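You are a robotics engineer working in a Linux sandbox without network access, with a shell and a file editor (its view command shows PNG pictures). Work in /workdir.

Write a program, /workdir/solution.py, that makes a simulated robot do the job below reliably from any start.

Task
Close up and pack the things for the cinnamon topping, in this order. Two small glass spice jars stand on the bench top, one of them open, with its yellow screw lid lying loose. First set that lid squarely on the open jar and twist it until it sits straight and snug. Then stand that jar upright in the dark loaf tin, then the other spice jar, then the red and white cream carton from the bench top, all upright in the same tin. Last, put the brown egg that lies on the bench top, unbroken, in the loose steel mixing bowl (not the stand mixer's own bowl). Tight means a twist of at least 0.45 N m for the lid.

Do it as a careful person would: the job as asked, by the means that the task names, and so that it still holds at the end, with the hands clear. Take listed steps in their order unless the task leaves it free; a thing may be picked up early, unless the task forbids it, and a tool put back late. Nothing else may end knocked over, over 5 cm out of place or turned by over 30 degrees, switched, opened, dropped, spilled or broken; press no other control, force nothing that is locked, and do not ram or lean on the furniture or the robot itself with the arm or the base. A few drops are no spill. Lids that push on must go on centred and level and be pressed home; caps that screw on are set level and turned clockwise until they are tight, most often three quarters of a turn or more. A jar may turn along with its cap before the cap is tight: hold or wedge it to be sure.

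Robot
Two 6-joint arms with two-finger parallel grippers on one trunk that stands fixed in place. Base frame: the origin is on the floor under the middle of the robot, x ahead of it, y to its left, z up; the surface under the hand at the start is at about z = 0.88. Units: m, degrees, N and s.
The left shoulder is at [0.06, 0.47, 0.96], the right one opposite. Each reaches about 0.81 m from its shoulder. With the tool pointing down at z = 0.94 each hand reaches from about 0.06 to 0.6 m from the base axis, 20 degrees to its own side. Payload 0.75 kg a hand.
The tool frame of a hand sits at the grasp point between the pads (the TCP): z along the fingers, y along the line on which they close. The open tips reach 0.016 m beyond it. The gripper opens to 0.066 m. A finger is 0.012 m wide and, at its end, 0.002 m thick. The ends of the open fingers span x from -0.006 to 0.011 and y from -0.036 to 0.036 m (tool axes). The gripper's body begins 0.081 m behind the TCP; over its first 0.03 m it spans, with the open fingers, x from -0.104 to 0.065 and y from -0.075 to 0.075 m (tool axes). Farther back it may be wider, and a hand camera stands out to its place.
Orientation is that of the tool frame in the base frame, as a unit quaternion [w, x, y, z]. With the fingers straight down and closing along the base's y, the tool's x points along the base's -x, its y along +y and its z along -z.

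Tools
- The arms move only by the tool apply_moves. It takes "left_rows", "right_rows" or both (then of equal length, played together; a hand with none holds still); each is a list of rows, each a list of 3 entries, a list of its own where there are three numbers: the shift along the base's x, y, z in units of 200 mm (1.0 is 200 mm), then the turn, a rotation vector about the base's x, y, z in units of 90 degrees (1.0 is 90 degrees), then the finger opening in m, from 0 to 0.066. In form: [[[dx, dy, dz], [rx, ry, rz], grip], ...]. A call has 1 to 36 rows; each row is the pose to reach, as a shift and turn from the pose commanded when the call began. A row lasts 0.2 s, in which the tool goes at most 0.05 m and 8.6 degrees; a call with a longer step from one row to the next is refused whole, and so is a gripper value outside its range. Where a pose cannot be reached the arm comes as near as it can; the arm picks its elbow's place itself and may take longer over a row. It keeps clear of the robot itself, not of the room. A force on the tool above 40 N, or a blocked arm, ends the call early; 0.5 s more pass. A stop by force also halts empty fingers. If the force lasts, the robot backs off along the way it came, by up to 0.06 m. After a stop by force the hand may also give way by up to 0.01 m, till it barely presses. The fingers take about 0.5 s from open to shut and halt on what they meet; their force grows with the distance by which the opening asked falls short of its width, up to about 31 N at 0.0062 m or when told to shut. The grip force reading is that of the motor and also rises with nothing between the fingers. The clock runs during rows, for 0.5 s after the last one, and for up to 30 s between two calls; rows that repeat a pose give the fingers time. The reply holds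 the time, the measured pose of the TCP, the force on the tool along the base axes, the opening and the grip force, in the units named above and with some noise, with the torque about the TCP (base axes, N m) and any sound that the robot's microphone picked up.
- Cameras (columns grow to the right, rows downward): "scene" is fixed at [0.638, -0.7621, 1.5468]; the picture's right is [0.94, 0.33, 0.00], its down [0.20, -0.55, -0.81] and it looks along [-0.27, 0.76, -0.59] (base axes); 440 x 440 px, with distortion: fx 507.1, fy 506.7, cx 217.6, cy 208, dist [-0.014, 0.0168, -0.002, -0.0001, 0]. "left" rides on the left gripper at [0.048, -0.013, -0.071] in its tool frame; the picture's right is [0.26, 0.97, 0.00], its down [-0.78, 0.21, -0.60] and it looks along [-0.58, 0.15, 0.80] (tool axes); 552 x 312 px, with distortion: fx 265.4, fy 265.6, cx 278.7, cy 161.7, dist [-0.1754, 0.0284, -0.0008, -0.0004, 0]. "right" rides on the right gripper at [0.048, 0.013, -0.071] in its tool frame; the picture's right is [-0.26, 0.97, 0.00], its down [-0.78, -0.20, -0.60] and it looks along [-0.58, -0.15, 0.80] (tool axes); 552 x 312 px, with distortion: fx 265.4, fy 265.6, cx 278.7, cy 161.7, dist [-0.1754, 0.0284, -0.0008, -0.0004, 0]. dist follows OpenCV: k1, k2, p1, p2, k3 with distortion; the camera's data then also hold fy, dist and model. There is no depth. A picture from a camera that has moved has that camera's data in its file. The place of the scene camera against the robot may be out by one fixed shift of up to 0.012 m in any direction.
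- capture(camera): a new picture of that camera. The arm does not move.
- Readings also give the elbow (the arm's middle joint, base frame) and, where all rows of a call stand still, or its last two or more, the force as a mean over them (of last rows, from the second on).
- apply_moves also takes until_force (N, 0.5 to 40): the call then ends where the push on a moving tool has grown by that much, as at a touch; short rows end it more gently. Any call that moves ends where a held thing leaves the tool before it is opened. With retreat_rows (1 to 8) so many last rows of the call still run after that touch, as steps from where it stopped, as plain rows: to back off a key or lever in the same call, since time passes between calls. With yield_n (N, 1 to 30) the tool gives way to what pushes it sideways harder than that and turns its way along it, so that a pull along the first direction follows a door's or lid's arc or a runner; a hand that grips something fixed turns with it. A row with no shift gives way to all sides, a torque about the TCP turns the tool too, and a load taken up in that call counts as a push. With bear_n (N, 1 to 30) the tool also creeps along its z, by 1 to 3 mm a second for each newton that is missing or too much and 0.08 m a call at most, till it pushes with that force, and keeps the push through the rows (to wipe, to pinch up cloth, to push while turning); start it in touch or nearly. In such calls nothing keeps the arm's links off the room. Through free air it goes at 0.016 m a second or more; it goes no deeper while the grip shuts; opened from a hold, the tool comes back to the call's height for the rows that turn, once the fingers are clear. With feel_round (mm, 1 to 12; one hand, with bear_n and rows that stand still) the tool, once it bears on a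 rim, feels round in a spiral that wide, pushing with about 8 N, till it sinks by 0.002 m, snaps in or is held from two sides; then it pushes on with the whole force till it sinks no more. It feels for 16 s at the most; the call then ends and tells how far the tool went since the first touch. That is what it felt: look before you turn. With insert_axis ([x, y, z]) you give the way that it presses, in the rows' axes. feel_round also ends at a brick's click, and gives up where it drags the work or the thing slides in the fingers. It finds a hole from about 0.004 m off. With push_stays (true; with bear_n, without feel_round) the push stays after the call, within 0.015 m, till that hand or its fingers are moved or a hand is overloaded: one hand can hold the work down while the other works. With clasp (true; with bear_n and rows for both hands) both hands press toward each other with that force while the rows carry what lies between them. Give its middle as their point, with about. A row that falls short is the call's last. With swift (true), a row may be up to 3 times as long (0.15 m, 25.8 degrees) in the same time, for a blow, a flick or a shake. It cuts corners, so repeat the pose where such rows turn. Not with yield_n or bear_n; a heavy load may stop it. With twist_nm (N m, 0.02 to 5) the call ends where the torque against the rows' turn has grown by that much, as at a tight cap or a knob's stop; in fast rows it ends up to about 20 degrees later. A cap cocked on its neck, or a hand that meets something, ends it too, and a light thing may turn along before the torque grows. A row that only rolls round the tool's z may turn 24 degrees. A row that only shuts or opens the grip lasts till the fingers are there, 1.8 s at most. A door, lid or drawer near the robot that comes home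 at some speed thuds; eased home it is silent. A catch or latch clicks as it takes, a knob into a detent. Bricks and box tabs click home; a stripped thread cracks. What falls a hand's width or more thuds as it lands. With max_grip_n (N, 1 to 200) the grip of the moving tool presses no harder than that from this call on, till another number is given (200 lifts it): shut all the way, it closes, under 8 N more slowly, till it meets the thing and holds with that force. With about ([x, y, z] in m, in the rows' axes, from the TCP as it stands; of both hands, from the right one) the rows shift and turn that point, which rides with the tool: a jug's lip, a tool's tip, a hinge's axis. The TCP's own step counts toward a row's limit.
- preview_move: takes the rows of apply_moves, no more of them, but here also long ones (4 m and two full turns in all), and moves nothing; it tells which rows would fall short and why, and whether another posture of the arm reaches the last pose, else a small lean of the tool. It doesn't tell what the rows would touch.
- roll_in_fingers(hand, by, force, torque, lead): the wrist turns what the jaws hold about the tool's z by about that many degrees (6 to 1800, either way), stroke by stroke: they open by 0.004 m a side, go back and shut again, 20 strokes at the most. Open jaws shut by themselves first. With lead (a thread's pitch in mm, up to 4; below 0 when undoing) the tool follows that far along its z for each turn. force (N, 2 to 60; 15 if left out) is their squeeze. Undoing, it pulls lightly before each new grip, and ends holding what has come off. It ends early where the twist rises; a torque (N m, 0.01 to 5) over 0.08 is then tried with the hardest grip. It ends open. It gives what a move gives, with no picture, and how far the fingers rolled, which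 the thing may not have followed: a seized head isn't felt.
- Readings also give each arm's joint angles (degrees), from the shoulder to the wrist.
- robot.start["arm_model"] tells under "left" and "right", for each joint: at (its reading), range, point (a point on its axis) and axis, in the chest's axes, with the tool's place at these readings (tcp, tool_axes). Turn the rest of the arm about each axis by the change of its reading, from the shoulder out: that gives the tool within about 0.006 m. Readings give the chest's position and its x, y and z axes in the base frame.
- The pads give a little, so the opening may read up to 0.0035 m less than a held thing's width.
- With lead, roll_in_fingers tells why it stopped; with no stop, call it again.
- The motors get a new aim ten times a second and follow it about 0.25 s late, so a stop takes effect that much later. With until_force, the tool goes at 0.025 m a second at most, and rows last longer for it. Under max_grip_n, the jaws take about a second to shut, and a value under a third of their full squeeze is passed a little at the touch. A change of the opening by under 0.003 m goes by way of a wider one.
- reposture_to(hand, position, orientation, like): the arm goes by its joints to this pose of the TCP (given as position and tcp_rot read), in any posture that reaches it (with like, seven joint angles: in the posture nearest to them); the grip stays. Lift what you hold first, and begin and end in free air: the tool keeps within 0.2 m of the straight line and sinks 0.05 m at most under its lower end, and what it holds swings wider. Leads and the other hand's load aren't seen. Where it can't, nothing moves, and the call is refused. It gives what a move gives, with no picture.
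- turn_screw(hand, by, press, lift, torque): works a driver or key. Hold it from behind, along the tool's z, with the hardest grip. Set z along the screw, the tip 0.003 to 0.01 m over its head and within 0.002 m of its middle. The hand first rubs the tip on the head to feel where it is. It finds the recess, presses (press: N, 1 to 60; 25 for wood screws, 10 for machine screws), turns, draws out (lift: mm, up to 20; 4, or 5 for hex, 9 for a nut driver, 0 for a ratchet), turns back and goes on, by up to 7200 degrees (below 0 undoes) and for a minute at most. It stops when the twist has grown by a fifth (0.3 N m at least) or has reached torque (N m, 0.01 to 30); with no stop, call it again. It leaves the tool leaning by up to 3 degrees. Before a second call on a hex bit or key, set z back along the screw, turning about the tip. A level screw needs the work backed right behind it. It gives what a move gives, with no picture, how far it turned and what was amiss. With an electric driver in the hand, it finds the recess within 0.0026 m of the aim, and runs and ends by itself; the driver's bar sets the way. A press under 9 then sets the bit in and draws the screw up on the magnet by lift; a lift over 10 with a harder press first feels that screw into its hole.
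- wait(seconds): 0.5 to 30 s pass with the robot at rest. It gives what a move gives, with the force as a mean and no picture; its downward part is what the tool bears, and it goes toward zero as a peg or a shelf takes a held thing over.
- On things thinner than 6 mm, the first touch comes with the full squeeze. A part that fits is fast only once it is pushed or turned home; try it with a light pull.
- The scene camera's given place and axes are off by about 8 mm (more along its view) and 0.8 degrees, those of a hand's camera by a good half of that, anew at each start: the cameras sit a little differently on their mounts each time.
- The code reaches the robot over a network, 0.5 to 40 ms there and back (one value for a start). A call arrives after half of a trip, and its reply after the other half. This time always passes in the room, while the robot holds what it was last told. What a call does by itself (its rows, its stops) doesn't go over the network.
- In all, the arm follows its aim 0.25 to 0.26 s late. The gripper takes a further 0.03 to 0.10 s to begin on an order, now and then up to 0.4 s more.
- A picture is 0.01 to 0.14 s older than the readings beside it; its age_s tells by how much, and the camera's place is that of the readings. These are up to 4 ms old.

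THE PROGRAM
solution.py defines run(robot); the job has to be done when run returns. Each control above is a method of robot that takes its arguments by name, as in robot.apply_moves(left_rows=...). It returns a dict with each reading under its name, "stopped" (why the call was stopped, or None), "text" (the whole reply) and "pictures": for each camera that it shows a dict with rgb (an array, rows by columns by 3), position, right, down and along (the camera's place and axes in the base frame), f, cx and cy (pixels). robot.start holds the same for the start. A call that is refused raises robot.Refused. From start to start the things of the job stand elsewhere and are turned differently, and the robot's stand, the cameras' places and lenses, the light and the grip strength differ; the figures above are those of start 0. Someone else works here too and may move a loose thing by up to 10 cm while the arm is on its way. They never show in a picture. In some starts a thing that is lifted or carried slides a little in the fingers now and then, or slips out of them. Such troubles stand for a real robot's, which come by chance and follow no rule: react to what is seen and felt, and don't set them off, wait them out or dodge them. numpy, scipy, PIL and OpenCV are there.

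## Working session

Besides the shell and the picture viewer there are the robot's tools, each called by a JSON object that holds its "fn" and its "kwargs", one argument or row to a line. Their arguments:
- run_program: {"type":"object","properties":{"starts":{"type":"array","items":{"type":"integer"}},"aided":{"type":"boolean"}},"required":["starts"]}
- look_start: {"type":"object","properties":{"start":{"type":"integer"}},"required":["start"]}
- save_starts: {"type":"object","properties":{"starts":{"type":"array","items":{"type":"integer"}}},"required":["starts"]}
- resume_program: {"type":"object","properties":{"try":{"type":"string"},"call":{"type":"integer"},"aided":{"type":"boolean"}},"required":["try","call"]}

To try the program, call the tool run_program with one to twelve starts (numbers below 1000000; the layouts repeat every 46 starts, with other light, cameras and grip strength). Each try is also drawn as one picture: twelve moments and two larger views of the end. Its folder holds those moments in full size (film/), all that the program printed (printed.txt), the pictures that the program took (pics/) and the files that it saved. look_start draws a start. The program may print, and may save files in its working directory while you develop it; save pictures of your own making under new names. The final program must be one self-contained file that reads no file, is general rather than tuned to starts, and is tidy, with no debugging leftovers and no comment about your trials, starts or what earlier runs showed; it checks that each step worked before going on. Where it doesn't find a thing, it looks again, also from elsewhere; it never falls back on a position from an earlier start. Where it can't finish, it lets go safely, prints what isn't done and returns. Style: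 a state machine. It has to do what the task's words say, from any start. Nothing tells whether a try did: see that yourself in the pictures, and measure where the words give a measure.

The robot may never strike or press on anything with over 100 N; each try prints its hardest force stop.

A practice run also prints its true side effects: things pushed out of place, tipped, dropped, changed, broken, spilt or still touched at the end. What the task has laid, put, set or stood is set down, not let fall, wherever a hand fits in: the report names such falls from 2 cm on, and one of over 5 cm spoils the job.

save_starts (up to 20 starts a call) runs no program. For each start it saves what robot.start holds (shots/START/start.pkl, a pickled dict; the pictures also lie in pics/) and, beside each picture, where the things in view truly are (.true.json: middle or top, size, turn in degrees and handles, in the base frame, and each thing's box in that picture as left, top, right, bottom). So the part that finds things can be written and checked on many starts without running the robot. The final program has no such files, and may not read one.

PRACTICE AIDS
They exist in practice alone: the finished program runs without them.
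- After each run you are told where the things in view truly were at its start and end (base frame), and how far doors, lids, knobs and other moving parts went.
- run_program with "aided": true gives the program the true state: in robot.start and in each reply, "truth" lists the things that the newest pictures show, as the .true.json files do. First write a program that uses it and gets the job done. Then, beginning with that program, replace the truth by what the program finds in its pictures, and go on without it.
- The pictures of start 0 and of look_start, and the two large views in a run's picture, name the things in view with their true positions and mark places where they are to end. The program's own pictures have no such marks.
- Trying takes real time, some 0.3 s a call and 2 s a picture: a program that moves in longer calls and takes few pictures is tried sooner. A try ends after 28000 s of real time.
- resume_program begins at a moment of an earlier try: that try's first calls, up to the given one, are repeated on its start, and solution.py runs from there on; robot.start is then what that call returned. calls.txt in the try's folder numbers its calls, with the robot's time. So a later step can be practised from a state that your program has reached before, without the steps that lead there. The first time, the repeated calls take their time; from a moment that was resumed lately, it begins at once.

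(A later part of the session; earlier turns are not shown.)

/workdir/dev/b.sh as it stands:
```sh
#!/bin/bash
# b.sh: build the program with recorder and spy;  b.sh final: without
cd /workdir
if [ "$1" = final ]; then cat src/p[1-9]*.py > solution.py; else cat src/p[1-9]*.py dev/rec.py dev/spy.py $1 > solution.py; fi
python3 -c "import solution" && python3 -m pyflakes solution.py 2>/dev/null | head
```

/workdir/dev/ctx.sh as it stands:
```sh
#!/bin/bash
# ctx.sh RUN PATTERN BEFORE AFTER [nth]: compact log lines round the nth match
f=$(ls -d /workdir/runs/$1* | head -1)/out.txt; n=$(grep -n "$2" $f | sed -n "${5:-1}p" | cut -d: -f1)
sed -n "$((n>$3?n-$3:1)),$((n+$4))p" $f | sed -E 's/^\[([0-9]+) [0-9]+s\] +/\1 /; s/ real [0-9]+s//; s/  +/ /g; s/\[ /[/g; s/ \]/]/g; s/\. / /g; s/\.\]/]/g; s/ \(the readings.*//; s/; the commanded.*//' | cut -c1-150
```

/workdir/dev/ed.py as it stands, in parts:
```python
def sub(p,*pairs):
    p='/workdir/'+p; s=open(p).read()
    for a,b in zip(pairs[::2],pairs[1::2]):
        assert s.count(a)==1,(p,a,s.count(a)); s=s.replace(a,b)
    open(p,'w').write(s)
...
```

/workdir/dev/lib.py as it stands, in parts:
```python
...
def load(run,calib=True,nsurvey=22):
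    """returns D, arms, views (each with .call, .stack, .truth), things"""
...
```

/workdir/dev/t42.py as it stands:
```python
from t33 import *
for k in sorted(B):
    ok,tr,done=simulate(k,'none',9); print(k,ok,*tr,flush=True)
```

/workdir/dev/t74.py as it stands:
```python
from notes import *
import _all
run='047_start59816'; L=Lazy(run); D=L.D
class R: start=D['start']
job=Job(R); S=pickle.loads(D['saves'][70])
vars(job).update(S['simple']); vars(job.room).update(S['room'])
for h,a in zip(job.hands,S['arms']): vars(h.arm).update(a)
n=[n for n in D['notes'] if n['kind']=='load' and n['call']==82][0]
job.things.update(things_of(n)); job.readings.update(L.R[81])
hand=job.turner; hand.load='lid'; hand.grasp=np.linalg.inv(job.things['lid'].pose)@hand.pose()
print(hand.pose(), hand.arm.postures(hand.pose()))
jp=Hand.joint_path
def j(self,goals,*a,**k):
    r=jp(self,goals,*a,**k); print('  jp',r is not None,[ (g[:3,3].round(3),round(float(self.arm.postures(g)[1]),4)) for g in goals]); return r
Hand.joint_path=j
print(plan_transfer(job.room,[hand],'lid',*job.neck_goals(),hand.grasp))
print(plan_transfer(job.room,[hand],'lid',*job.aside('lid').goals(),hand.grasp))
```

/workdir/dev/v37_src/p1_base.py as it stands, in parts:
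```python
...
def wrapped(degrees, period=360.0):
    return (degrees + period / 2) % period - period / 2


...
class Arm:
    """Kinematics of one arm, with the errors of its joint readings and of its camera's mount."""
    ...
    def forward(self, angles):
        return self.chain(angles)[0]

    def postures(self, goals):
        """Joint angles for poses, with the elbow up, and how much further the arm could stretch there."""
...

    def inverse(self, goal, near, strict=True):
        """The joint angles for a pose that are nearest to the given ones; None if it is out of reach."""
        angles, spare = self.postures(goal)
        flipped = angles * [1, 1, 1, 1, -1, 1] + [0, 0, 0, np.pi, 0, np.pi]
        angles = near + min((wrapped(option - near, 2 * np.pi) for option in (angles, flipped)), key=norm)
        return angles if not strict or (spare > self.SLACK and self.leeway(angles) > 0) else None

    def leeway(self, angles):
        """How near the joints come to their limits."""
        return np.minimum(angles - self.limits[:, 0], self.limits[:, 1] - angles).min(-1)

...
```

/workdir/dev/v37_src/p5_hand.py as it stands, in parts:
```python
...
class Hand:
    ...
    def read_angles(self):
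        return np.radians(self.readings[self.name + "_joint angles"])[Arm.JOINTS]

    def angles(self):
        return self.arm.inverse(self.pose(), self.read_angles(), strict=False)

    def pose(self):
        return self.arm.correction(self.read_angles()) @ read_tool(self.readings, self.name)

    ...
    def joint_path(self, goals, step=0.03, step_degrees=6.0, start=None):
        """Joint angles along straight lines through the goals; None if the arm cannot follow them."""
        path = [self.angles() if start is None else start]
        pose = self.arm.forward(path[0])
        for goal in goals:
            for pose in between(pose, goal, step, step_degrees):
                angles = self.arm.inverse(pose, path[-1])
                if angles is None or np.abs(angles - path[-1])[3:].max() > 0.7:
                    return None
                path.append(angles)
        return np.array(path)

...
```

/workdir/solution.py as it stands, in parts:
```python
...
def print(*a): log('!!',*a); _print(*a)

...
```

```bash
cd /workdir; grep -n "inverse(" src/*.py dev/spy.py dev/rec.py; sed -n '/^def between/,/^$/p' src/p1_base.py; python3 - <<'EOF'
import sys; sys.path.insert(0,'dev')
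from ed import sub
sub('src/p1_base.py','''    def inverse(self, goal, near, strict=True):
        """The joint angles for a pose that are nearest to the given ones; None if it is out of reach."""''','''    def inverse(self, goal, near):
        """The joint angles for a pose that are nearest to the given ones, and the stretch that is to spare."""''')
sub('src/p1_base.py','''        angles = near + min((wrapped(option - near, 2 * np.pi) for option in (angles, flipped)), key=norm)
        return angles if not strict or (spare > self.SLACK and self.leeway(angles) > 0) else None
''','''        return near + min((wrapped(option - near, 2 * np.pi) for option in (angles, flipped)), key=norm), spare
''')
sub('src/p5_hand.py','self.arm.inverse(self.pose(), self.read_angles(), strict=False)','self.arm.inverse(self.pose(), self.read_angles())[0]')
sub('src/p5_hand.py','''        pose = self.arm.forward(path[0])
        for goal in goals:''','''        pose = self.arm.forward(path[0])
        slack = min(Arm.SLACK, self.arm.postures(pose)[1] - 0.001)
        for goal in goals:''')
sub('src/p5_hand.py','''                angles = self.arm.inverse(pose, path[-1])
                if angles is None or np.abs(angles - path[-1])[3:].max() > 0.7:''','''                angles, spare = self.arm.inverse(pose, path[-1])
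                if spare < slack or self.arm.leeway(angles) < 0 or np.abs(angles - path[-1])[3:].max() > 0.7:''')
EOF
grep -n "inverse(" src/*.py; dev/b.sh; cd dev; grep -n "_all" lib.py | head -3; python3 t74.py 2>&1 | cut -c1-200 | sed -n '5,8p'
```

```text
src/p1_base.py:172:    def inverse(self, goal, near, strict=True):
src/p5_hand.py:32:        return self.arm.inverse(self.pose(), self.read_angles(), strict=False)
src/p5_hand.py:91:                angles = self.arm.inverse(pose, path[-1])
def between(start, end, step, step_degrees):
    """Evenly spaced poses after start, up to and with end."""
    shift, rotation = difference(end, start)
    count = int(np.ceil(max(norm(shift) / step, np.degrees(norm(rotation)) / step_degrees, 1e-6)))
    return [make_pose(start[:3, 3] + shift * k / count, turn(rotation * k / count) @ start[:3, :3])
            for k in range(1, count + 1)]

src/p1_base.py:172:    def inverse(self, goal, near):
src/p5_hand.py:32:        return self.arm.inverse(self.pose(), self.read_angles())[0]
src/p5_hand.py:92:                angles, spare = self.arm.inverse(pose, path[-1])
3:open('/workdir/dev/_all.py','w').write(_src)
4:from _all import *
  jp True [(array([ 0.35, -0.01,  1.02]), 0.0026), (array([ 0.33, -0.12,  1.02]), 0.099), (array([ 0.33, -0.12,  0.99]), 0.1139)]
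<_all.Transfer object at 0x7fbc67b00c20>
  jp True [(array([ 0.35, -0.01,  1.02]), 0.0026), (array([ 0.34, -0.03,  1.02]), 0.0271), (array([ 0.34, -0.03,  0.9 ]), 0.0697)]
  jp True [(array([ 0.35, -0.01,  1.02]), 0.0026), (array([ 0.37, -0.03,  1.02]), 0.0113), (array([ 0.37, -0.03,  0.9 ]), 0.0527)]
```

```bash
cd /workdir; dev/ctx.sh 047_start59801 "Setback" 8 22 1 2>/dev/null | cut -c1-200; dev/ctx.sh 047_start59829 "Setback" 9 10 1 2>/dev/null | cut -c1-200
```

```text
192 plan left cost 7.1 lean 30 h 0.078 q [21 5 109 29 49 -63] goal [0.441 0.0671 0.8859]
193 l [0.415 0.2972 1.0461] err [-2.2 -0.2 -0.4] 0.1 F [-6 2 2] w 0.0659 
194 sight carton [194] d [0.4 0.4 0.1] [0.4368 0.2516 0.882] tilt0 s0.54 
195 l [0.4193 0.2983 1.0463] err [0.8 0.1 -0.3] 0.4 F [-13 2 -6] w 0.0659 
196 l [0.435 0.2574 0.9715] err [0.4 0.1 1.1] 0.3 F [2 0 7] w 0.0659 
197 l [0.4373 0.2512 0.9599] err [0.4 -0.4 -0.1] 0.3 F [2 0 7] w 0.0659 
198 grip l 0.0 w 0.0553 32.0 [0.4371 0.2504 0.9599] 
200 l [0.4359 0.2507 1.0495] err [-0.5 -0.6 -0.4] 0.5 F [-2 0 -2] w 0.0 stopped in row 9 (left hand): the held thing left the tool
200 !! Setback in pick: the left arm was stopped: stopped in row 9 (left hand): the held thing left the tool
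200 == recover carton
202 grip l 0.014 w 0.014 0.1 [0.4363 0.2506 1.0502] 
203 l [0.4356 0.2497 1.1333] err [-0.7 -0.9 8.1] 1.1 F [-14 4 -10] w 0.014 
203 == review carton
205 r [0.2707 -0.3807 1.1685] err [0.8 -0.7 -1.5] 0.4 F [0 3 5] w 0.0552 
206 l [0.271 0.3806 1.1703] err [1 0.6 0.3] 0.4 F [8 -4 8] w 0.014 
208 track tin [207, 208] d [-2 -3 1] 0.67 wide [-1 -4 0] 0.61
208 track carton [204, 207, 208] d [1 -1 -0] 0.73 wide [1 -1 -1] 0.70
208 == choose carton
208 == pick carton
208 plan left cost 7.1 lean 30 h 0.078 q [21 5 109 29 48 -62] goal [0.441 0.0671 0.8859]
209 r [0.2699 -0.3798 1.1705] err [-0 0.2 0.5] 0.4 F [2 -3 -6] w 0.0552 
210 l [0.4143 0.2979 1.0448] err [-1 0.4 -2] 0.7 F [-4 0 4] w 0.0659 
211 sight carton [211] d [1.1 0.6 0.2] [0.4371 0.2527 0.8823] tilt0 s0.54 
212 l [0.416 0.2971 1.049] err [1 -0.4 2] 0.4 F [16 -2 5] w 0.0659 
213 l [0.4329 0.2582 0.9697] err [-1.1 0.4 -1] 0.3 F [-1 3 5] w 0.0659 
214 l [0.4364 0.2515 0.9612] err [-0.2 -0.9 0.9] 0.4 F [-12 6 -1] w 0.0659 
215 grip l 0.0 w 0.0553 32.0 [0.4367 0.2513 0.9613] 
217 l [0.4365 0.2533 1.0441] err [1.1 1.5 -5.8] 1.0 F [1 -1 -12] w 0.0553 
217 == carry carton
218 truth single cream carton [0.437, 0.255, 1.029] -157.0 1
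218 truth lid [0.438, 0.255, 1.094] -157.0 1
0 == survey 
47 find tin 22 [0.4539 -0.0043 0.8841] tilt0 s0.65
47 find bowl 22 [0.6619 -0.1513 0.8844] tilt0 s0.64
47 find carton 22 [0.4366 0.2793 0.8844] tilt0 s0.68
47 find other jar 22 NOT FOUND
47 find lid 22 [0.3218 -0.1229 0.8812] tilt0 s0.48
47 find open jar 22 [0.3271 -0.2949 0.8814] tilt0 s0.62
47 find egg 22 [0.3942 -0.3424 0.8799] tilt0 s0.55
47 !! Setback in survey: not seen: other jar
47 == recover 
47 == survey 
52 l [0.2299 0.2801 1.1614] err [-0.1 0.2 1.4] 0.1 F [6 -5 8] w 0.066 
54 l [0.3613 0.2907 1.3082] err [1.3 0.8 -1.8] 0.3 F [-11 3 -19] w 0.066 
56 l [0.288 0.1617 1.2273] err [-2 1.7 7.3] 0.8 F [5 -9 12] w 0.066 
58 l [0.221 0.0459 1.2505] err [1.1 -4 -9.5] 1.1 F [3 -10 12] w 0.066 
60 l [0.2316 0.0506 1.1927] err [1.6 0.7 2.7] 0.4 F [-5 14 -11] w 0.066 
62 l [0.199 0.0009 1.1207] err [-1 1 0.7] 0.3 F [1 -4 8] w 0.066 
64 l [0.2692 0.3802 1.1706] err [-0.8 0.2 0.6] 0.4 F [8 -1 8] w 0.066 
65 r [0.2003 -0.2594 1.2687] err [0.4 0.6 -1.3] 0.4 F [-1 -7 -16] w 0.066 
```

```bash
cd /workdir; cp -r src dev/v38_src; dev/b.sh final; wc -l solution.py; awk 'length>120{print FILENAME": "FNR}' solution.py; python3 -m pyflakes solution.py; grep -n "truth\|open(\|pickle\|print(" solution.py; sed -n 1,60p solution.py; cd dev; timeout 550 python3 t42.py 0 0 2>&1 | tail -32 | cut -c1-160
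```

```text
1944 solution.py
586:def slide_by_print(thing, before, view):
1438:        slide = slide_by_print(thing, hand.load_view, view) if thing.shape.height > 0.08 else None
1488:                print(f"{type(trouble).__name__} in {state.__name__}: {trouble}")
1491:        print("Not done: " + "; ".join(self.steps_left()) if self.steps_left() else "The job is done.")
"""Cap the open spice jar, pack both jars and the cream carton in the loaf tin, put the egg in the bowl.

The program first calibrates both arms from their own cameras, then finds the things by fitting their
known shapes to the pictures, and works through the job as a state machine in which every state
checks its result. All poses are true poses in the base frame unless they are called "read".
"""
import collections
import contextlib
import copy
import itertools

import cv2
import numpy as np
from scipy.spatial.transform import Rotation

HANDS = ("left", "right")
UP = np.array([0.0, 0.0, 1.0])
NOMINAL_BENCH = 0.88
OPEN = 0.066


# ---------------------------------------------------------------------------------------------
# Geometry: a pose is a 4 x 4 matrix, and many helpers also take stacks of them
# ---------------------------------------------------------------------------------------------

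def turn(vector):
    return cv2.Rodrigues(np.asarray(vector, float))[0]


def turn_vector(matrix):
    return Rotation.from_matrix(matrix).as_rotvec()


def make_pose(position, axes=np.eye(3)):
    pose = np.zeros(np.broadcast_shapes(np.shape(position)[:-1], np.shape(axes)[:-2]) + (4, 4))
    pose[..., :3, :3], pose[..., :3, 3], pose[..., 3, 3] = axes, position, 1.0
    return pose


def nearest_rotation(matrix):
    u, _, vt = np.linalg.svd(matrix)
    return u @ vt


def tool_axes(heading, lean, roll=0.0):
    """Fingers leaning from straight down toward a heading, the hand camera on the trailing side."""
    return Rotation.from_euler("ZYZ", [heading, 180.0 - lean, roll], degrees=True).as_matrix()


def apply(pose, points):
    return np.asarray(points) @ pose[:3, :3].T + pose[:3, 3]


def shifted(pose, shift):
    return make_pose(pose[..., :3, 3] + shift, pose[..., :3, :3])


def backed(tool, distance):
    return shifted(tool, -distance * tool[..., :3, 2])

0 True open * r10 lid r7 open  r7 other l7 carto l7 egg r1
1 True open * r12 lid r7 open  r7 other l8 carto l7 bowl* r4 egg r1
2 True open * r8 lid r6 open  l8 other l6 carto l6 egg r1
3 True open * r13 lid r8 open  r12 other l10 carto l8 egg r1
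4 True open * r9 lid r5 open  r9 other l8 carto l7 bowl* r6 egg r3 bowl* r2
5 True open * r11 lid r7 open  r7 other l10 carto l7 bowl* r8 egg r2 bowl* r3
6 True lid r7 open  l9 other l6 carto l6 egg r1
7 True open * r12 lid r6 open  r7 other r11 carto l8 bowl* r9 egg r1 bowl* r4
8 True open * r9 lid r5 open  r9 other l7 carto l7 bowl* r8 egg r2 bowl* r3
9 True open * r11 lid r7 open  l8 other l6 carto l6 egg r1
10 True open * r11 lid r8 open  l15 other l7 carto l8 bowl* r8 egg r1 bowl* r3
11 True lid r7 open  r9 other l13 carto l9 egg r2
12 True open * r9 lid r6 open  r12 other l10 carto l8 bowl* r15 egg r5 bowl* r5
13 True open * r9 lid r6 open  r12 other l9 carto l8 bowl* r10 egg r2 bowl* r4
14 True open * r11 lid r7 open  r7 other l10 carto l8 egg r3
15 True open * r9 lid r11 open  l10 other l7 carto l7 bowl* r14 egg r4 bowl* r5
16 True open * r9 lid r11 open  l10 other l7 carto l8 bowl* r9 egg r4 bowl* r2
17 True open * r11 lid r8 open  r14 other l12 carto l9 bowl* r11 egg r4 bowl* r3
18 True open * r14 lid r8 open  r8 other l12 carto l9 bowl* r21 egg r10 bowl* r4
19 True open * r11 lid r7 open  r7 other l9 carto l7 bowl* r8 egg r1 bowl* r4
20 True open * r9 lid r5 open  r9 other l8 carto l7 bowl* r7 egg r1 bowl* r3
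21 True open * r13 lid r8 open  r8 other l11 carto l9 egg r1
24 True open * r10 lid r7 open  r7 other l9 carto l7 egg r2
25 True open * r8 lid r11 open  l10 other l7 carto l8 egg r2
27 True open * r12 lid r8 open  r14 other l12 carto l9 bowl* r11 egg r1 bowl* r6
28 True open * r18 lid r14 open  r12 other l16 carto l11 bowl* r6 egg r1 bowl* r2
29 True open * r11 lid r7 open  r7 other l10 carto l8 bowl* r6 egg r1 bowl* r2
32 True open * r9 lid r6 open  r12 other l10 carto l8 egg r1
python3.13: No module named pyflakes
```

```bash
cd /workdir; python3 - <<'EOF'
import ast,re,collections
src=open('solution.py').read(); t=ast.parse(src)
defs=[]
for n in ast.walk(t):
    if isinstance(n,(ast.FunctionDef,ast.ClassDef)): defs.append(n.name)
for n in t.body:
    if isinstance(n,ast.Assign):
        for x in ast.walk(n.targets[0]):
            if isinstance(x,ast.Name): defs.append(x.id)
for c in [n for n in t.body if isinstance(n,ast.ClassDef)]:
    for n in c.body:
        if isinstance(n,ast.Assign):
            for x in ast.walk(n.targets[0]):
                if isinstance(x,ast.Name): defs.append(x.id)
w=collections.Counter(re.findall(r'\w+',src))
print('unused',[d for d in defs if w[d]<2 and d not in('run','__init__')])
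for f in ast.walk(t):
    if isinstance(f,ast.FunctionDef):
        st={x.id for x in ast.walk(f) if isinstance(x,ast.Name) and isinstance(x.ctx,ast.Store)}|{a.arg for a in f.args.args}
        ld={x.id for x in ast.walk(f) if isinstance(x,ast.Name) and isinstance(x.ctx,ast.Load)}
        if st-ld-{'_','self'}: print(f.name,st-ld)
EOF
md5sum solution.py
```

```text
unused []
plan_egg_release {'room'}
3a8960113bfdeeab92464a673ca05769  solution.py
```

{"fn": "run_program", "kwargs": {
  "starts": [34,35,36,37,38,39,40,41,42,43,44,45]
}}

```text
start 34: the program ran to its end; ended at 470 s after 266 calls; force stops 0; side effects: none; picture: runs/048_start34/film.png
truly, at the start (base frame, m): spice jar middle [0.401, -0.141, 0.93], turned 6.0 degrees; tin top [0.49, 0.1, 0.884], turned -90.0 degrees; spice jar middle [0.384, 0.157, 0.93], turned 83.0 degrees; single cream carton middle [0.45, 0.437, 0.946], turned 1.0 degrees; egg middle [0.454, -0.134, 0.9], turned 2.0 degrees; lid middle [0.384, 0.157, 0.974], turned 83.0 degrees; lid middle [0.36, -0.02, 0.889], turned -90.0 degrees; loaf tin middle [0.49, 0.1, 0.915], turned -90.0 degrees; lid middle [0.45, 0.437, 1.011], turned 1.0 degrees
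truly, at the end (base frame, m): spice jar middle [0.491, 0.028, 0.934], turned 4.0 degrees; spice jar middle [0.49, 0.094, 0.934], turned 22.0 degrees; single cream carton middle [0.491, 0.165, 0.95], turned -1.0 degrees; egg middle [0.7, -0.253, 0.904], turned 86.0 degrees; lid middle [0.491, 0.165, 1.015], turned -1.0 degrees; lid middle [0.49, 0.094, 0.978], turned 22.0 degrees; baking tray middle [0.434, -0.653, 0.893], turned -82.0 degrees; stiff baking liner middle [0.434, -0.653, 0.882], turned -82.0 degrees; loaf tin middle [0.49, 0.1, 0.915], turned -90.0 degrees
truly, parts that move: top steel cabinet drawer slides from 0 (shut) to 475 (open) mm: 0 at the start, 0 to 0 on the way, 0 at the end; second steel cabinet drawer slides from 0 (shut) to 475 (open) mm: 0 at the start, 0 to 0 on the way, 0 at the end; stand mixer beater turns from 0 (shut) to 180 (open) degrees: 0 at the start, 0 to 0 on the way, 0 at the end; stand mixer head turns from 0 (shut) to 50 (open) degrees: -0 at the start, -0 to -0 on the way, -0 at the end; dial turns from 0 (shut) to 355 (open) degrees: 0 at the start, 0 to 0 on the way, 0 at the end
The job is done.

start 35: the program ran to its end; ended at 509 s after 258 calls; force stops 0; side effects: none; picture: runs/048_start35/film.png
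truly, at the start (base frame, m): spice jar middle [0.349, -0.192, 0.93], turned 138.0 degrees; tin top [0.44, 0.05, 0.884], turned -90.0 degrees; spice jar middle [0.322, 0.224, 0.93], turned -177.0 degrees; single cream carton middle [0.325, 0.335, 0.946], turned 180.0 degrees; egg middle [0.52, -0.251, 0.9], turned -149.0 degrees; lid middle [0.322, 0.224, 0.974], turned -177.0 degrees; lid middle [0.325, 0.335, 1.011], turned 180.0 degrees; lid middle [0.31, -0.07, 0.889], turned -90.0 degrees; loaf tin middle [0.44, 0.05, 0.915], turned -90.0 degrees; steel mixing bowl middle [0.62, -0.219, 0.927], turned 104.0 degrees; raw bun middle [0.616, 0.13, 0.902]
truly, at the end (base frame, m): spice jar middle [0.442, -0.022, 0.934], turned 135.0 degrees; tin top [0.44, 0.05, 0.884], turned -90.0 degrees; spice jar middle [0.443, 0.043, 0.934], turned 110.0 degrees; single cream carton middle [0.44, 0.115, 0.95], turned 180.0 degrees; egg middle [0.617, -0.206, 0.903], turned 75.0 degrees; lid middle [0.44, 0.115, 1.015], turned 180.0 degrees; lid middle [0.443, 0.043, 0.978], turned 110.0 degrees; lid middle [0.442, -0.022, 0.979], turned -5.0 degrees; raw bun middle [0.62, 0.315, 0.905]; baking tray middle [0.384, -0.703, 0.893], turned -82.0 degrees; stiff baking liner middle [0.384, -0.703, 0.882], turned -82.0 degrees
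truly, parts that move: top steel cabinet drawer slides from 0 (shut) to 475 (open) mm: 0 at the start, 0 to 0 on the way, 0 at the end; second steel cabinet drawer slides from 0 (shut) to 475 (open) mm: 0 at the start, 0 to 0 on the way, 0 at the end; stand mixer beater turns from 0 (shut) to 180 (open) degrees: 0 at the start, 0 to 0 on the way, 0 at the end; dial turns from 0 (shut) to 355 (open) degrees: 0 at the start, 0 to 0 on the way, 0 at the end
Setback in survey: not seen: lid, open jar
The job is done.

start 36: the program ran to its end; ended at 517 s after 290 calls; force stops 0; side effects: none; picture: runs/048_start36/film.png
truly, at the start (base frame, m): spice jar middle [0.328, -0.204, 0.93], turned 44.0 degrees; tin top [0.44, 0.0, 0.884], turned -90.0 degrees; spice jar middle [0.297, 0.246, 0.93], turned -1.0 degrees; single cream carton middle [0.321, 0.166, 0.946], turned -39.0 degrees; egg middle [0.435, -0.318, 0.9], turned 93.0 degrees; lid middle [0.321, 0.166, 1.011], turned -40.0 degrees; lid middle [0.297, 0.246, 0.974], turned -1.0 degrees; lid middle [0.31, -0.12, 0.889], turned -90.0 degrees; loaf tin middle [0.44, 0.0, 0.915], turned -90.0 degrees; raw bun middle [0.616, 0.08, 0.902]; steel mixing bowl middle [0.683, -0.172, 0.927], turned 167.0 degrees
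truly, at the end (base frame, m): spice jar middle [0.442, -0.071, 0.934], turned 30.0 degrees; tin top [0.44, 0.0, 0.884], turned -90.0 degrees; spice jar middle [0.44, -0.013, 0.934], turned -16.0 degrees; single cream carton middle [0.44, 0.062, 0.95], turned 0.0 degrees; lid middle [0.442, -0.071, 0.979], turned -106.0 degrees; lid middle [0.44, 0.062, 1.015], turned 0.0 degrees; lid middle [0.44, -0.013, 0.978], turned -16.0 degrees
truly, parts that move: top steel cabinet drawer slides from 0 (shut) to 475 (open) mm: 0 at the start, 0 to 0 on the way, 0 at the end; second steel cabinet drawer slides from 0 (shut) to 475 (open) mm: 0 at the start, 0 to 0 on the way, 0 at the end; right bench fridge door turns from 0 (shut) to 105 (open) degrees: 0 at the start, 0 to 0 on the way, 0 at the end; stand mixer beater turns from 0 (shut) to 180 (open) degrees: 0 at the start, 0 to 0 on the way, 0 at the end
Setback in pick: the right arm was stopped: stopped in row 9 (right hand): the held thing left the tool; the commanded pose is now the measured one
The job is done.

start 37: the program ran to its end; ended at 492 s after 271 calls; force stops 0; side effects: none; picture: runs/048_start37/film.png
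truly, at the start (base frame, m): spice jar middle [0.52, -0.297, 0.93], turned -172.0 degrees; tin top [0.54, 0.0, 0.884], turned -90.0 degrees; spice jar middle [0.433, 0.205, 0.93], turned -172.0 degrees; single cream carton middle [0.505, 0.308, 0.946], turned 137.0 degrees; egg middle [0.546, -0.457, 0.899], turned 4.0 degrees; lid middle [0.41, -0.12, 0.889], turned -90.0 degrees; lid middle [0.505, 0.308, 1.011], turned 137.0 degrees; lid middle [0.433, 0.205, 0.974], turned -172.0 degrees; loaf tin middle [0.54, 0.0, 0.915], turned -90.0 degrees
truly, at the end (base frame, m): spice jar middle [0.541, -0.061, 0.934], turned -156.0 degrees; spice jar middle [0.545, 0.005, 0.934], turned 163.0 degrees; single cream carton middle [0.541, 0.066, 0.95], turned 88.0 degrees; egg middle [0.716, -0.273, 0.904], turned 54.0 degrees; lid middle [0.541, 0.066, 1.015], turned 88.0 degrees
truly, parts that move: top steel cabinet drawer slides from 0 (shut) to 475 (open) mm: 0 at the start, 0 to 0 on the way, 0 at the end; second steel cabinet drawer slides from 0 (shut) to 475 (open) mm: 0 at the start, 0 to 0 on the way, 0 at the end; stand mixer beater turns from 0 (shut) to 180 (open) degrees: 0 at the start, 0 to 0 on the way, 0 at the end; stand mixer head turns from 0 (shut) to 50 (open) degrees: -0 at the start, -0 to -0 on the way, -0 at the end; dial turns from 0 (shut) to 355 (open) degrees: 0 at the start, 0 to 0 on the way, 0 at the end; dry goods cupboard door turns from 0 (shut) to 108 (open) degrees: 0 at the start, 0 to 0 on the way, 0 at the end
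The job is done.

start 38: the program ran to its end; ended at 518 s after 287 calls; force stops 0; side effects: none; picture: runs/048_start38/film.png
truly, at the start (base frame, m): spice jar middle [0.384, -0.248, 0.93], turned -6.0 degrees; tin top [0.411, 0.157, 0.884], turned 172.0 degrees; spice jar middle [0.382, 0.29, 0.93], turned 176.0 degrees; single cream carton middle [0.491, 0.4, 0.946], turned 164.0 degrees; egg middle [0.553, -0.308, 0.9], turned 91.0 degrees; lid middle [0.36, -0.07, 0.889], turned -90.0 degrees; lid middle [0.382, 0.29, 0.974], turned 176.0 degrees; loaf tin middle [0.411, 0.157, 0.915], turned 172.0 degrees; lid middle [0.491, 0.4, 1.011], turned 164.0 degrees
truly, at the end (base frame, m): spice jar middle [0.484, 0.145, 0.934], turned 50.0 degrees; tin top [0.411, 0.157, 0.884], turned 172.0 degrees; spice jar middle [0.421, 0.152, 0.934], turned -174.0 degrees; single cream carton middle [0.347, 0.164, 0.95], turned 81.0 degrees; egg middle [0.749, -0.24, 0.904], turned 25.0 degrees; lid middle [0.347, 0.164, 1.015], turned 81.0 degrees; lid middle [0.421, 0.152, 0.978], turned -174.0 degrees; lid middle [0.484, 0.145, 0.979], turned 45.0 degrees; loaf tin middle [0.411, 0.157, 0.915], turned 172.0 degrees
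truly, parts that move: top steel cabinet drawer slides from 0 (shut) to 475 (open) mm: 0 at the start, 0 to 0 on the way, 0 at the end; second steel cabinet drawer slides from 0 (shut) to 475 (open) mm: 0 at the start, 0 to 0 on the way, 0 at the end; right bench fridge door turns from 0 (shut) to 105 (open) degrees: 0 at the start, 0 to 0 on the way, 0 at the end; stand mixer beater turns from 0 (shut) to 180 (open) degrees: 0 at the start, 0 to 0 on the way, 0 at the end; stand mixer head turns from 0 (shut) to 50 (open) degrees: -0 at the start, -0 to -0 on the way, -0 at the end; dial turns from 0 (shut) to 355 (open) degrees: 0 at the start, 0 to 0 on the way, 0 at the end
The job is done.

start 39: the program ran to its end; ended at 687 s after 416 calls; force stops 0; side effects: none; picture: runs/048_start39/film.png
truly, at the start (base frame, m): spice jar middle [0.501, -0.21, 0.93], turned -94.0 degrees; tin top [0.54, 0.0, 0.884], turned -90.0 degrees; spice jar middle [0.382, 0.098, 0.93], turned -136.0 degrees; single cream carton middle [0.539, 0.262, 0.946], turned 87.0 degrees; egg middle [0.452, -0.357, 0.899], turned 71.0 degrees; lid middle [0.41, -0.12, 0.889], turned -90.0 degrees; lid middle [0.539, 0.262, 1.011], turned 87.0 degrees; lid middle [0.382, 0.098, 0.974], turned -136.0 degrees; loaf tin middle [0.54, 0.0, 0.915], turned -90.0 degrees
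truly, at the end (base frame, m): spice jar middle [0.543, -0.057, 0.934], turned -91.0 degrees; spice jar middle [0.549, 0.015, 0.934], turned -137.0 degrees; single cream carton middle [0.537, 0.074, 0.95], turned 86.0 degrees; egg middle [0.68, -0.27, 0.904], turned -55.0 degrees; lid middle [0.537, 0.074, 1.015], turned 86.0 degrees
truly, parts that move: top steel cabinet drawer slides from 0 (shut) to 475 (open) mm: 0 at the start, 0 to 0 on the way, 0 at the end; second steel cabinet drawer slides from 0 (shut) to 475 (open) mm: 0 at the start, 0 to 0 on the way, 0 at the end; stand mixer beater turns from 0 (shut) to 180 (open) degrees: 0 at the start, 0 to 0 on the way, 0 at the end; stand mixer head turns from 0 (shut) to 50 (open) degrees: -0 at the start, -0 to -0 on the way, -0 at the end; dry goods cupboard door turns from 0 (shut) to 108 (open) degrees: 0 at the start, 0 to 0 on the way, 0 at the end
Setback in set_down: the lid does not come to rest in its place
Setback in carry: the lid does not stay over its place
Setback in carry: the carton has slid in the fingers
The job is done.

start 40: the program ran to its end; ended at 543 s after 301 calls; force stops 0; side effects: none; picture: runs/048_start40/film.png
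truly, at the start (base frame, m): spice jar middle [0.422, -0.21, 0.93], turned -180.0 degrees; tin top [0.54, 0.0, 0.884], turned -90.0 degrees; spice jar middle [0.391, 0.207, 0.93], turned 93.0 degrees; single cream carton middle [0.557, 0.312, 0.946], turned -62.0 degrees; egg middle [0.445, -0.355, 0.899], turned 6.0 degrees; bowl top [0.744, -0.265, 0.884], turned -162.0 degrees; lid middle [0.41, -0.12, 0.889], turned -90.0 degrees; lid middle [0.391, 0.207, 0.974], turned 93.0 degrees; lid middle [0.557, 0.312, 1.011], turned -63.0 degrees; loaf tin middle [0.54, 0.0, 0.915], turned -90.0 degrees
truly, at the end (base frame, m): spice jar middle [0.542, -0.06, 0.934], turned -165.0 degrees; spice jar middle [0.542, 0.009, 0.934], turned 78.0 degrees; single cream carton middle [0.541, 0.066, 0.95], turned -86.0 degrees; egg middle [0.727, -0.29, 0.904], turned 57.0 degrees; bowl top [0.747, -0.268, 0.884], turned -170.0 degrees; lid middle [0.541, 0.066, 1.015], turned -86.0 degrees
truly, parts that move: top steel cabinet drawer slides from 0 (shut) to 475 (open) mm: 0 at the start, 0 to 0 on the way, 0 at the end; second steel cabinet drawer slides from 0 (shut) to 475 (open) mm: 0 at the start, 0 to 0 on the way, 0 at the end; stand mixer beater turns from 0 (shut) to 180 (open) degrees: 0 at the start, 0 to 0 on the way, 0 at the end; stand mixer head turns from 0 (shut) to 50 (open) degrees: -0 at the start, -0 to -0 on the way, -0 at the end; dial turns from 0 (shut) to 355 (open) degrees: 0 at the start, 0 to 0 on the way, 0 at the end
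Setback in carry: the open jar has slid in the fingers
The job is done.

start 41: the program ran to its end; ended at 500 s after 275 calls; force stops 0; side effects: none; picture: runs/048_start41/film.png
truly, at the start (base frame, m): spice jar middle [0.419, -0.236, 0.93], turned 101.0 degrees; spice jar middle [0.392, 0.267, 0.93], turned -119.0 degrees; single cream carton middle [0.374, 0.353, 0.946], turned -10.0 degrees; egg middle [0.513, -0.336, 0.899], turned 141.0 degrees; lid middle [0.374, 0.353, 1.011], turned -10.0 degrees; lid middle [0.392, 0.267, 0.974], turned -119.0 degrees; lid middle [0.36, -0.07, 0.889], turned -90.0 degrees; loaf tin middle [0.49, 0.05, 0.915], turned -90.0 degrees
truly, at the end (base frame, m): spice jar middle [0.49, -0.023, 0.934], turned 76.0 degrees; spice jar middle [0.494, 0.045, 0.934], turned -178.0 degrees; single cream carton middle [0.495, 0.114, 0.95], turned 0.0 degrees; lid middle [0.495, 0.114, 1.015], turned 0.0 degrees; lid middle [0.494, 0.045, 0.978], turned -178.0 degrees
truly, parts that move: top steel cabinet drawer slides from 0 (shut) to 475 (open) mm: 0 at the start, 0 to 0 on the way, 0 at the end; second steel cabinet drawer slides from 0 (shut) to 475 (open) mm: 0 at the start, 0 to 0 on the way, 0 at the end; right bench fridge door turns from 0 (shut) to 105 (open) degrees: 0 at the start, 0 to 0 on the way, 0 at the end; stand mixer beater turns from 0 (shut) to 180 (open) degrees: 0 at the start, 0 to 0 on the way, 0 at the end
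The job is done.

start 42: the program ran to its end; ended at 445 s after 237 calls; force stops 0; side effects: none; picture: runs/048_start42/film.png
truly, at the start (base frame, m): spice jar middle [0.285, -0.181, 0.93], turned -150.0 degrees; tin top [0.44, 0.1, 0.884], turned -90.0 degrees; spice jar middle [0.302, 0.384, 0.93], turned 26.0 degrees; single cream carton middle [0.33, 0.211, 0.946], turned 172.0 degrees; egg middle [0.408, -0.125, 0.899], turned -168.0 degrees; lid middle [0.33, 0.211, 1.011], turned 172.0 degrees; lid middle [0.31, -0.02, 0.889], turned -90.0 degrees; loaf tin middle [0.44, 0.1, 0.915], turned -90.0 degrees; lid middle [0.302, 0.384, 0.974], turned 26.0 degrees; raw bun middle [0.616, 0.18, 0.902]
truly, at the end (base frame, m): spice jar middle [0.446, 0.028, 0.934], turned -165.0 degrees; tin top [0.441, 0.1, 0.884], turned -90.0 degrees; spice jar middle [0.443, 0.091, 0.934], turned -2.0 degrees; single cream carton middle [0.44, 0.168, 0.95], turned 90.0 degrees; egg middle [0.665, -0.116, 0.903], turned -71.0 degrees; lid middle [0.44, 0.168, 1.015], turned 90.0 degrees; lid middle [0.443, 0.091, 0.978], turned -2.0 degrees; baking tray middle [0.384, -0.653, 0.893], turned -82.0 degrees; stiff baking liner middle [0.384, -0.653, 0.882], turned -82.0 degrees; loaf tin middle [0.441, 0.1, 0.915], turned -90.0 degrees; lid middle [0.446, 0.028, 0.979], turned -21.0 degrees; raw bun middle [0.62, 0.365, 0.905]
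truly, parts that move: second steel cabinet drawer slides from 0 (shut) to 475 (open) mm: 0 at the start, 0 to 0 on the way, 0 at the end; top steel cabinet drawer slides from 0 (shut) to 475 (open) mm: 0 at the start, 0 to 0 on the way, 0 at the end; right bench fridge door turns from 0 (shut) to 105 (open) degrees: 0 at the start, 0 to 0 on the way, 0 at the end; dial turns from 0 (shut) to 355 (open) degrees: 0 at the start, 0 to 0 on the way, 0 at the end
The job is done.

start 43: the program ran to its end; ended at 493 s after 272 calls; force stops 0; side effects: none; picture: runs/048_start43/film.png
truly, at the start (base frame, m): spice jar middle [0.469, -0.124, 0.93], turned 24.0 degrees; tin top [0.478, 0.053, 0.884], turned 96.0 degrees; spice jar middle [0.345, 0.192, 0.93], turned 96.0 degrees; single cream carton middle [0.469, 0.378, 0.946], turned 45.0 degrees; egg middle [0.563, -0.247, 0.899], turned 134.0 degrees; lid middle [0.345, 0.192, 0.974], turned 96.0 degrees; lid middle [0.36, -0.07, 0.889], turned -90.0 degrees; loaf tin middle [0.478, 0.053, 0.915], turned 96.0 degrees; lid middle [0.469, 0.378, 1.011], turned 45.0 degrees
truly, at the end (base frame, m): spice jar middle [0.492, -0.026, 0.934], turned 9.0 degrees; spice jar middle [0.48, 0.045, 0.934], turned 73.0 degrees; single cream carton middle [0.474, 0.114, 0.95], turned 7.0 degrees; egg middle [0.733, -0.257, 0.903], turned -78.0 degrees; lid middle [0.474, 0.114, 1.015], turned 7.0 degrees; lid middle [0.48, 0.045, 0.978], turned 73.0 degrees
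truly, parts that move: top steel cabinet drawer slides from 0 (shut) to 475 (open) mm: 0 at the start, 0 to 0 on the way, 0 at the end; second steel cabinet drawer slides from 0 (shut) to 475 (open) mm: 0 at the start, 0 to 0 on the way, 0 at the end; stand mixer beater turns from 0 (shut) to 180 (open) degrees: 0 at the start, 0 to 0 on the way, 0 at the end; stand mixer head turns from 0 (shut) to 50 (open) degrees: -0 at the start, -0 to -0 on the way, -0 at the end; dial turns from 0 (shut) to 355 (open) degrees: 0 at the start, 0 to 0 on the way, 0 at the end
The job is done.

start 44: the program ran to its end; ended at 472 s after 262 calls; force stops 0; side effects: none; picture: runs/048_start44/film.png
truly, at the start (base frame, m): spice jar middle [0.34, -0.193, 0.93], turned -51.0 degrees; spice jar middle [0.336, 0.099, 0.93], turned -141.0 degrees; single cream carton middle [0.376, 0.179, 0.946], turned -172.0 degrees; egg middle [0.511, -0.378, 0.9], turned -102.0 degrees; lid middle [0.36, -0.12, 0.889], turned -90.0 degrees; lid middle [0.376, 0.179, 1.011], turned -172.0 degrees; lid middle [0.336, 0.099, 0.974], turned -141.0 degrees; loaf tin middle [0.465, -0.003, 0.915], turned -90.0 degrees
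truly, at the end (base frame, m): spice jar middle [0.468, -0.072, 0.934], turned -39.0 degrees; spice jar middle [0.468, -0.002, 0.934], turned 169.0 degrees; single cream carton middle [0.465, 0.061, 0.95], turned -178.0 degrees; egg middle [0.686, -0.176, 0.904], turned -92.0 degrees; lid middle [0.465, 0.061, 1.015], turned -178.0 degrees; lid middle [0.468, -0.072, 0.979], turned -75.0 degrees
truly, parts that move: top steel cabinet drawer slides from 0 (shut) to 475 (open) mm: 0 at the start, 0 to 0 on the way, 0 at the end; second steel cabinet drawer slides from 0 (shut) to 475 (open) mm: 0 at the start, 0 to 0 on the way, 0 at the end
The job is done.

start 45: the program ran to its end; ended at 681 s after 361 calls; force stops 0; side effects: none; picture: runs/048_start45/film.png
truly, at the start (base frame, m): spice jar middle [0.331, -0.196, 0.93], turned -64.0 degrees; tin top [0.49, 0.05, 0.884], turned -90.0 degrees; spice jar middle [0.324, 0.094, 0.93], turned 169.0 degrees; single cream carton middle [0.481, 0.411, 0.946], turned -22.0 degrees; egg middle [0.549, -0.178, 0.899], turned 56.0 degrees; lid middle [0.324, 0.094, 0.974], turned 169.0 degrees; lid middle [0.36, -0.07, 0.889], turned -90.0 degrees; loaf tin middle [0.49, 0.05, 0.915], turned -90.0 degrees; lid middle [0.481, 0.411, 1.011], turned -22.0 degrees
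truly, at the end (base frame, m): spice jar middle [0.503, -0.005, 0.934], turned -176.0 degrees; tin top [0.49, 0.05, 0.884], turned -90.0 degrees; spice jar middle [0.49, 0.045, 0.934], turned 165.0 degrees; single cream carton middle [0.487, 0.114, 0.95], turned -91.0 degrees; egg middle [0.746, -0.141, 0.903], turned -106.0 degrees; lid middle [0.487, 0.114, 1.015], turned -91.0 degrees; lid middle [0.49, 0.045, 0.978], turned 165.0 degrees
truly, parts that move: top steel cabinet drawer slides from 0 (shut) to 475 (open) mm: 0 at the start, 0 to 0 on the way, 0 at the end; second steel cabinet drawer slides from 0 (shut) to 475 (open) mm: 0 at the start, 0 to 0 on the way, 0 at the end; stand mixer beater turns from 0 (shut) to 180 (open) degrees: 0 at the start, 0 to 0 on the way, 0 at the end; stand mixer head turns from 0 (shut) to 50 (open) degrees: -0 at the start, -0 to -0 on the way, -0 at the end
Setback in carry: the open jar has left the fingers
Setback in carry: the right arm was stopped: stopped in row 11 (right hand): the held thing left the tool; the commanded pose is now the measured one
Setback in carry: the other jar has slid in the fingers
Setback in carry: the other jar has slid in the fingers
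The job is done.
```

```bash
cd /workdir; cat dev/endpics.py; ls runs/048_start36 runs/048_start36/film; ls runs/048_start36/pics | tail -6; tail -5 runs/048_start36/calls.txt | cut -c1-400; grep -n "twist\|torque" runs/048_start36/calls.txt | head -8 | cut -c1-300
```

```text
"""endpics.py RUN: the last picture of the right hand and the one of the left, per start"""
from notes import *
ims=[]
for d in sorted(glob.glob(f'/workdir/runs/{sys.argv[1]}*')):
    V=Lazy(os.path.basename(d)); C=V.D['calls']; T=things_of(V.D['notes'][-1]); b=T['bowl'].pose[:3,3]+.04*UP
    cs=[k+1 for k,c in enumerate(C) if c[0]=='capture' and c[1]['camera']=='right'][-8:]
    k=max(i for i,l in enumerate(open(d+'/out.txt')) if '== carry_egg' in l); L=open(d+'/out.txt').readlines()[k:]; after=int([l for l in L if '== review' in l][0].split()[0][1:])
    v=V[[k+1 for k,c in enumerate(C) if c[0]=='capture' and k+1>after][0]]
    ims.append(label(cv2.resize((255*(bgr(v)/255)**.7).astype(np.uint8),None,fx=.55,fy=.55),d.split('start')[1]))
cv2.imwrite('/workdir/m1.png',mont(ims,4))
runs/048_start36:
calls.txt
film
film.png
pics
printed.txt
solution.py

runs/048_start36/film:
00_0s.png
01_31s.png
02_52s.png
03_78s.png
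04_131s.png
05_167s.png
06_196s.png
07_245s.png
08_289s.png
09_360s.png
10_426s.png
11_517s.png
325_right.json
325_right.png
327_left.json
327_left.png
328_right.json
328_right.png
286 511.4 s apply_moves
287 511.4 s capture
288 516.9 s apply_moves
289 517.0 s capture
290 517.0 s capture
```

View /workdir/runs/048_start36/film.png

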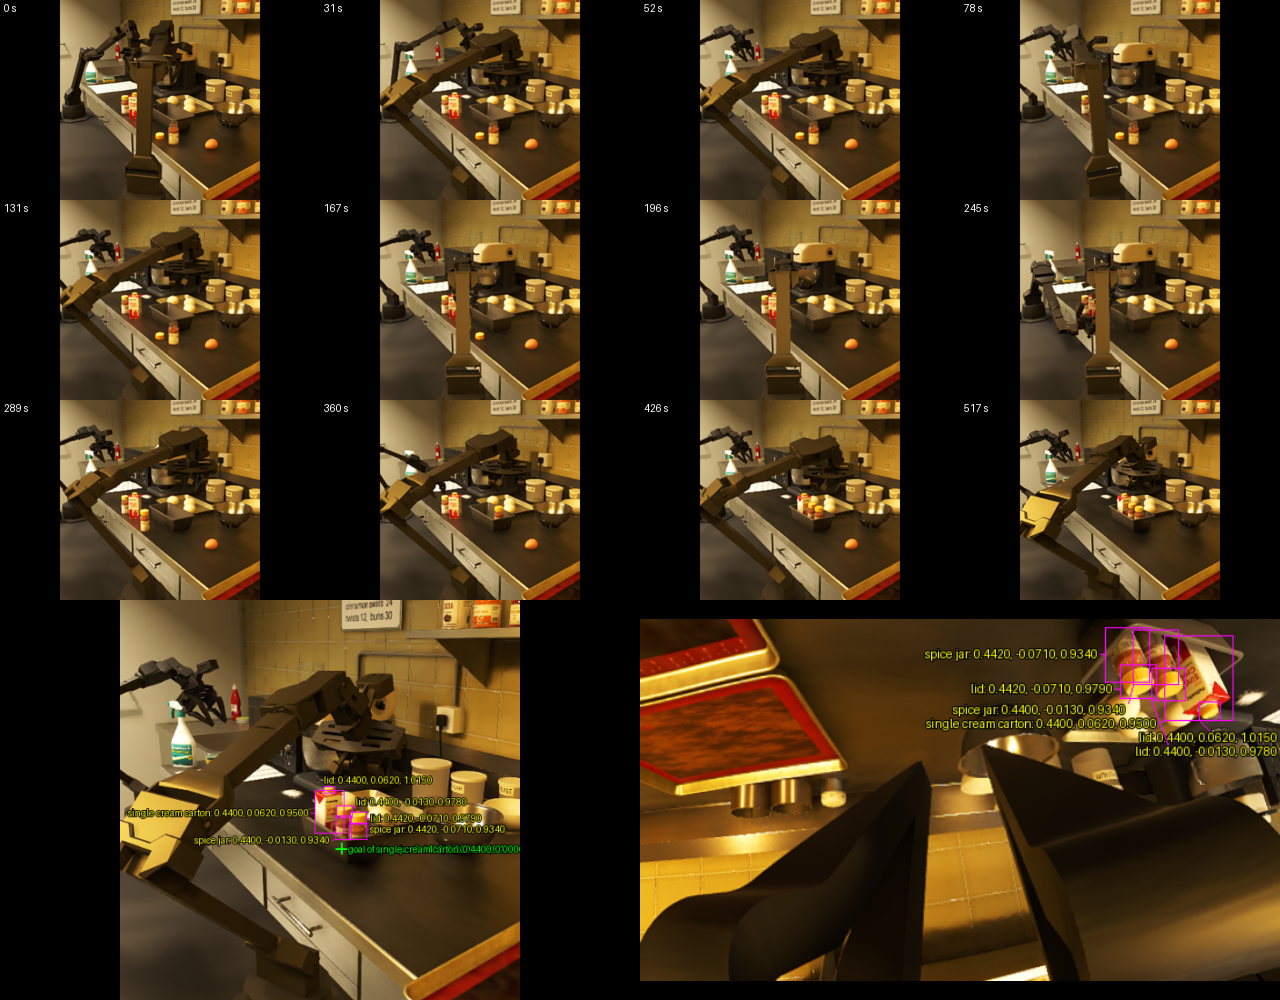

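```bash
cd /workdir; cat > dev/fin.py <<'EOF'
"""fin.py RUN: per start the last right-hand picture taken from over the bowl, and the last look at the tin"""
import glob,json,sys,cv2,numpy as np,os
def mont(ims,n):
    h,w=ims[0].shape[:2]; ims=ims+[np.zeros_like(ims[0])]*(-len(ims)%n)
    return np.vstack([np.hstack(ims[i:i+n]) for i in range(0,len(ims),n)])
A=[];B=[]
for d in sorted(glob.glob(f'/workdir/runs/{sys.argv[1]}*')):
    js=sorted(glob.glob(d+'/pics/*_right.json'),key=lambda p:int(os.path.basename(p).split('_')[0]))
    P=[(j,json.load(open(j))) for j in js[-14:]]
    near=[j for j,c in P if c['position'][0]>.42 and c['position'][1]<-.08]
    im=cv2.imread(near[-1][:-5]+'.png'); im=(255*(im/255)**.7).astype(np.uint8); im=cv2.resize(im,None,fx=.66,fy=.66)
    cv2.putText(im,d.split('start')[1]+' '+os.path.basename(near[-1])[:3],(4,18),0,.6,(0,255,0),2); A.append(im)
    f=sorted(glob.glob(d+'/film/*.png'))[-1]; im=cv2.imread(f); h,w=im.shape[:2]
    im=cv2.resize(im[int(.33*h):int(.78*h),int(.3*w):],(400,257),interpolation=cv2.INTER_CUBIC); im=(255*(im/255)**.75).astype(np.uint8)
    cv2.putText(im,d.split('start')[1],(4,18),0,.6,(0,255,0),2); B.append(im)
cv2.imwrite('/workdir/m1.png',mont(A,4)); cv2.imwrite('/workdir/m2.png',mont(B,4))
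EOF
python3 dev/fin.py 048
```

```text
(no output)
```

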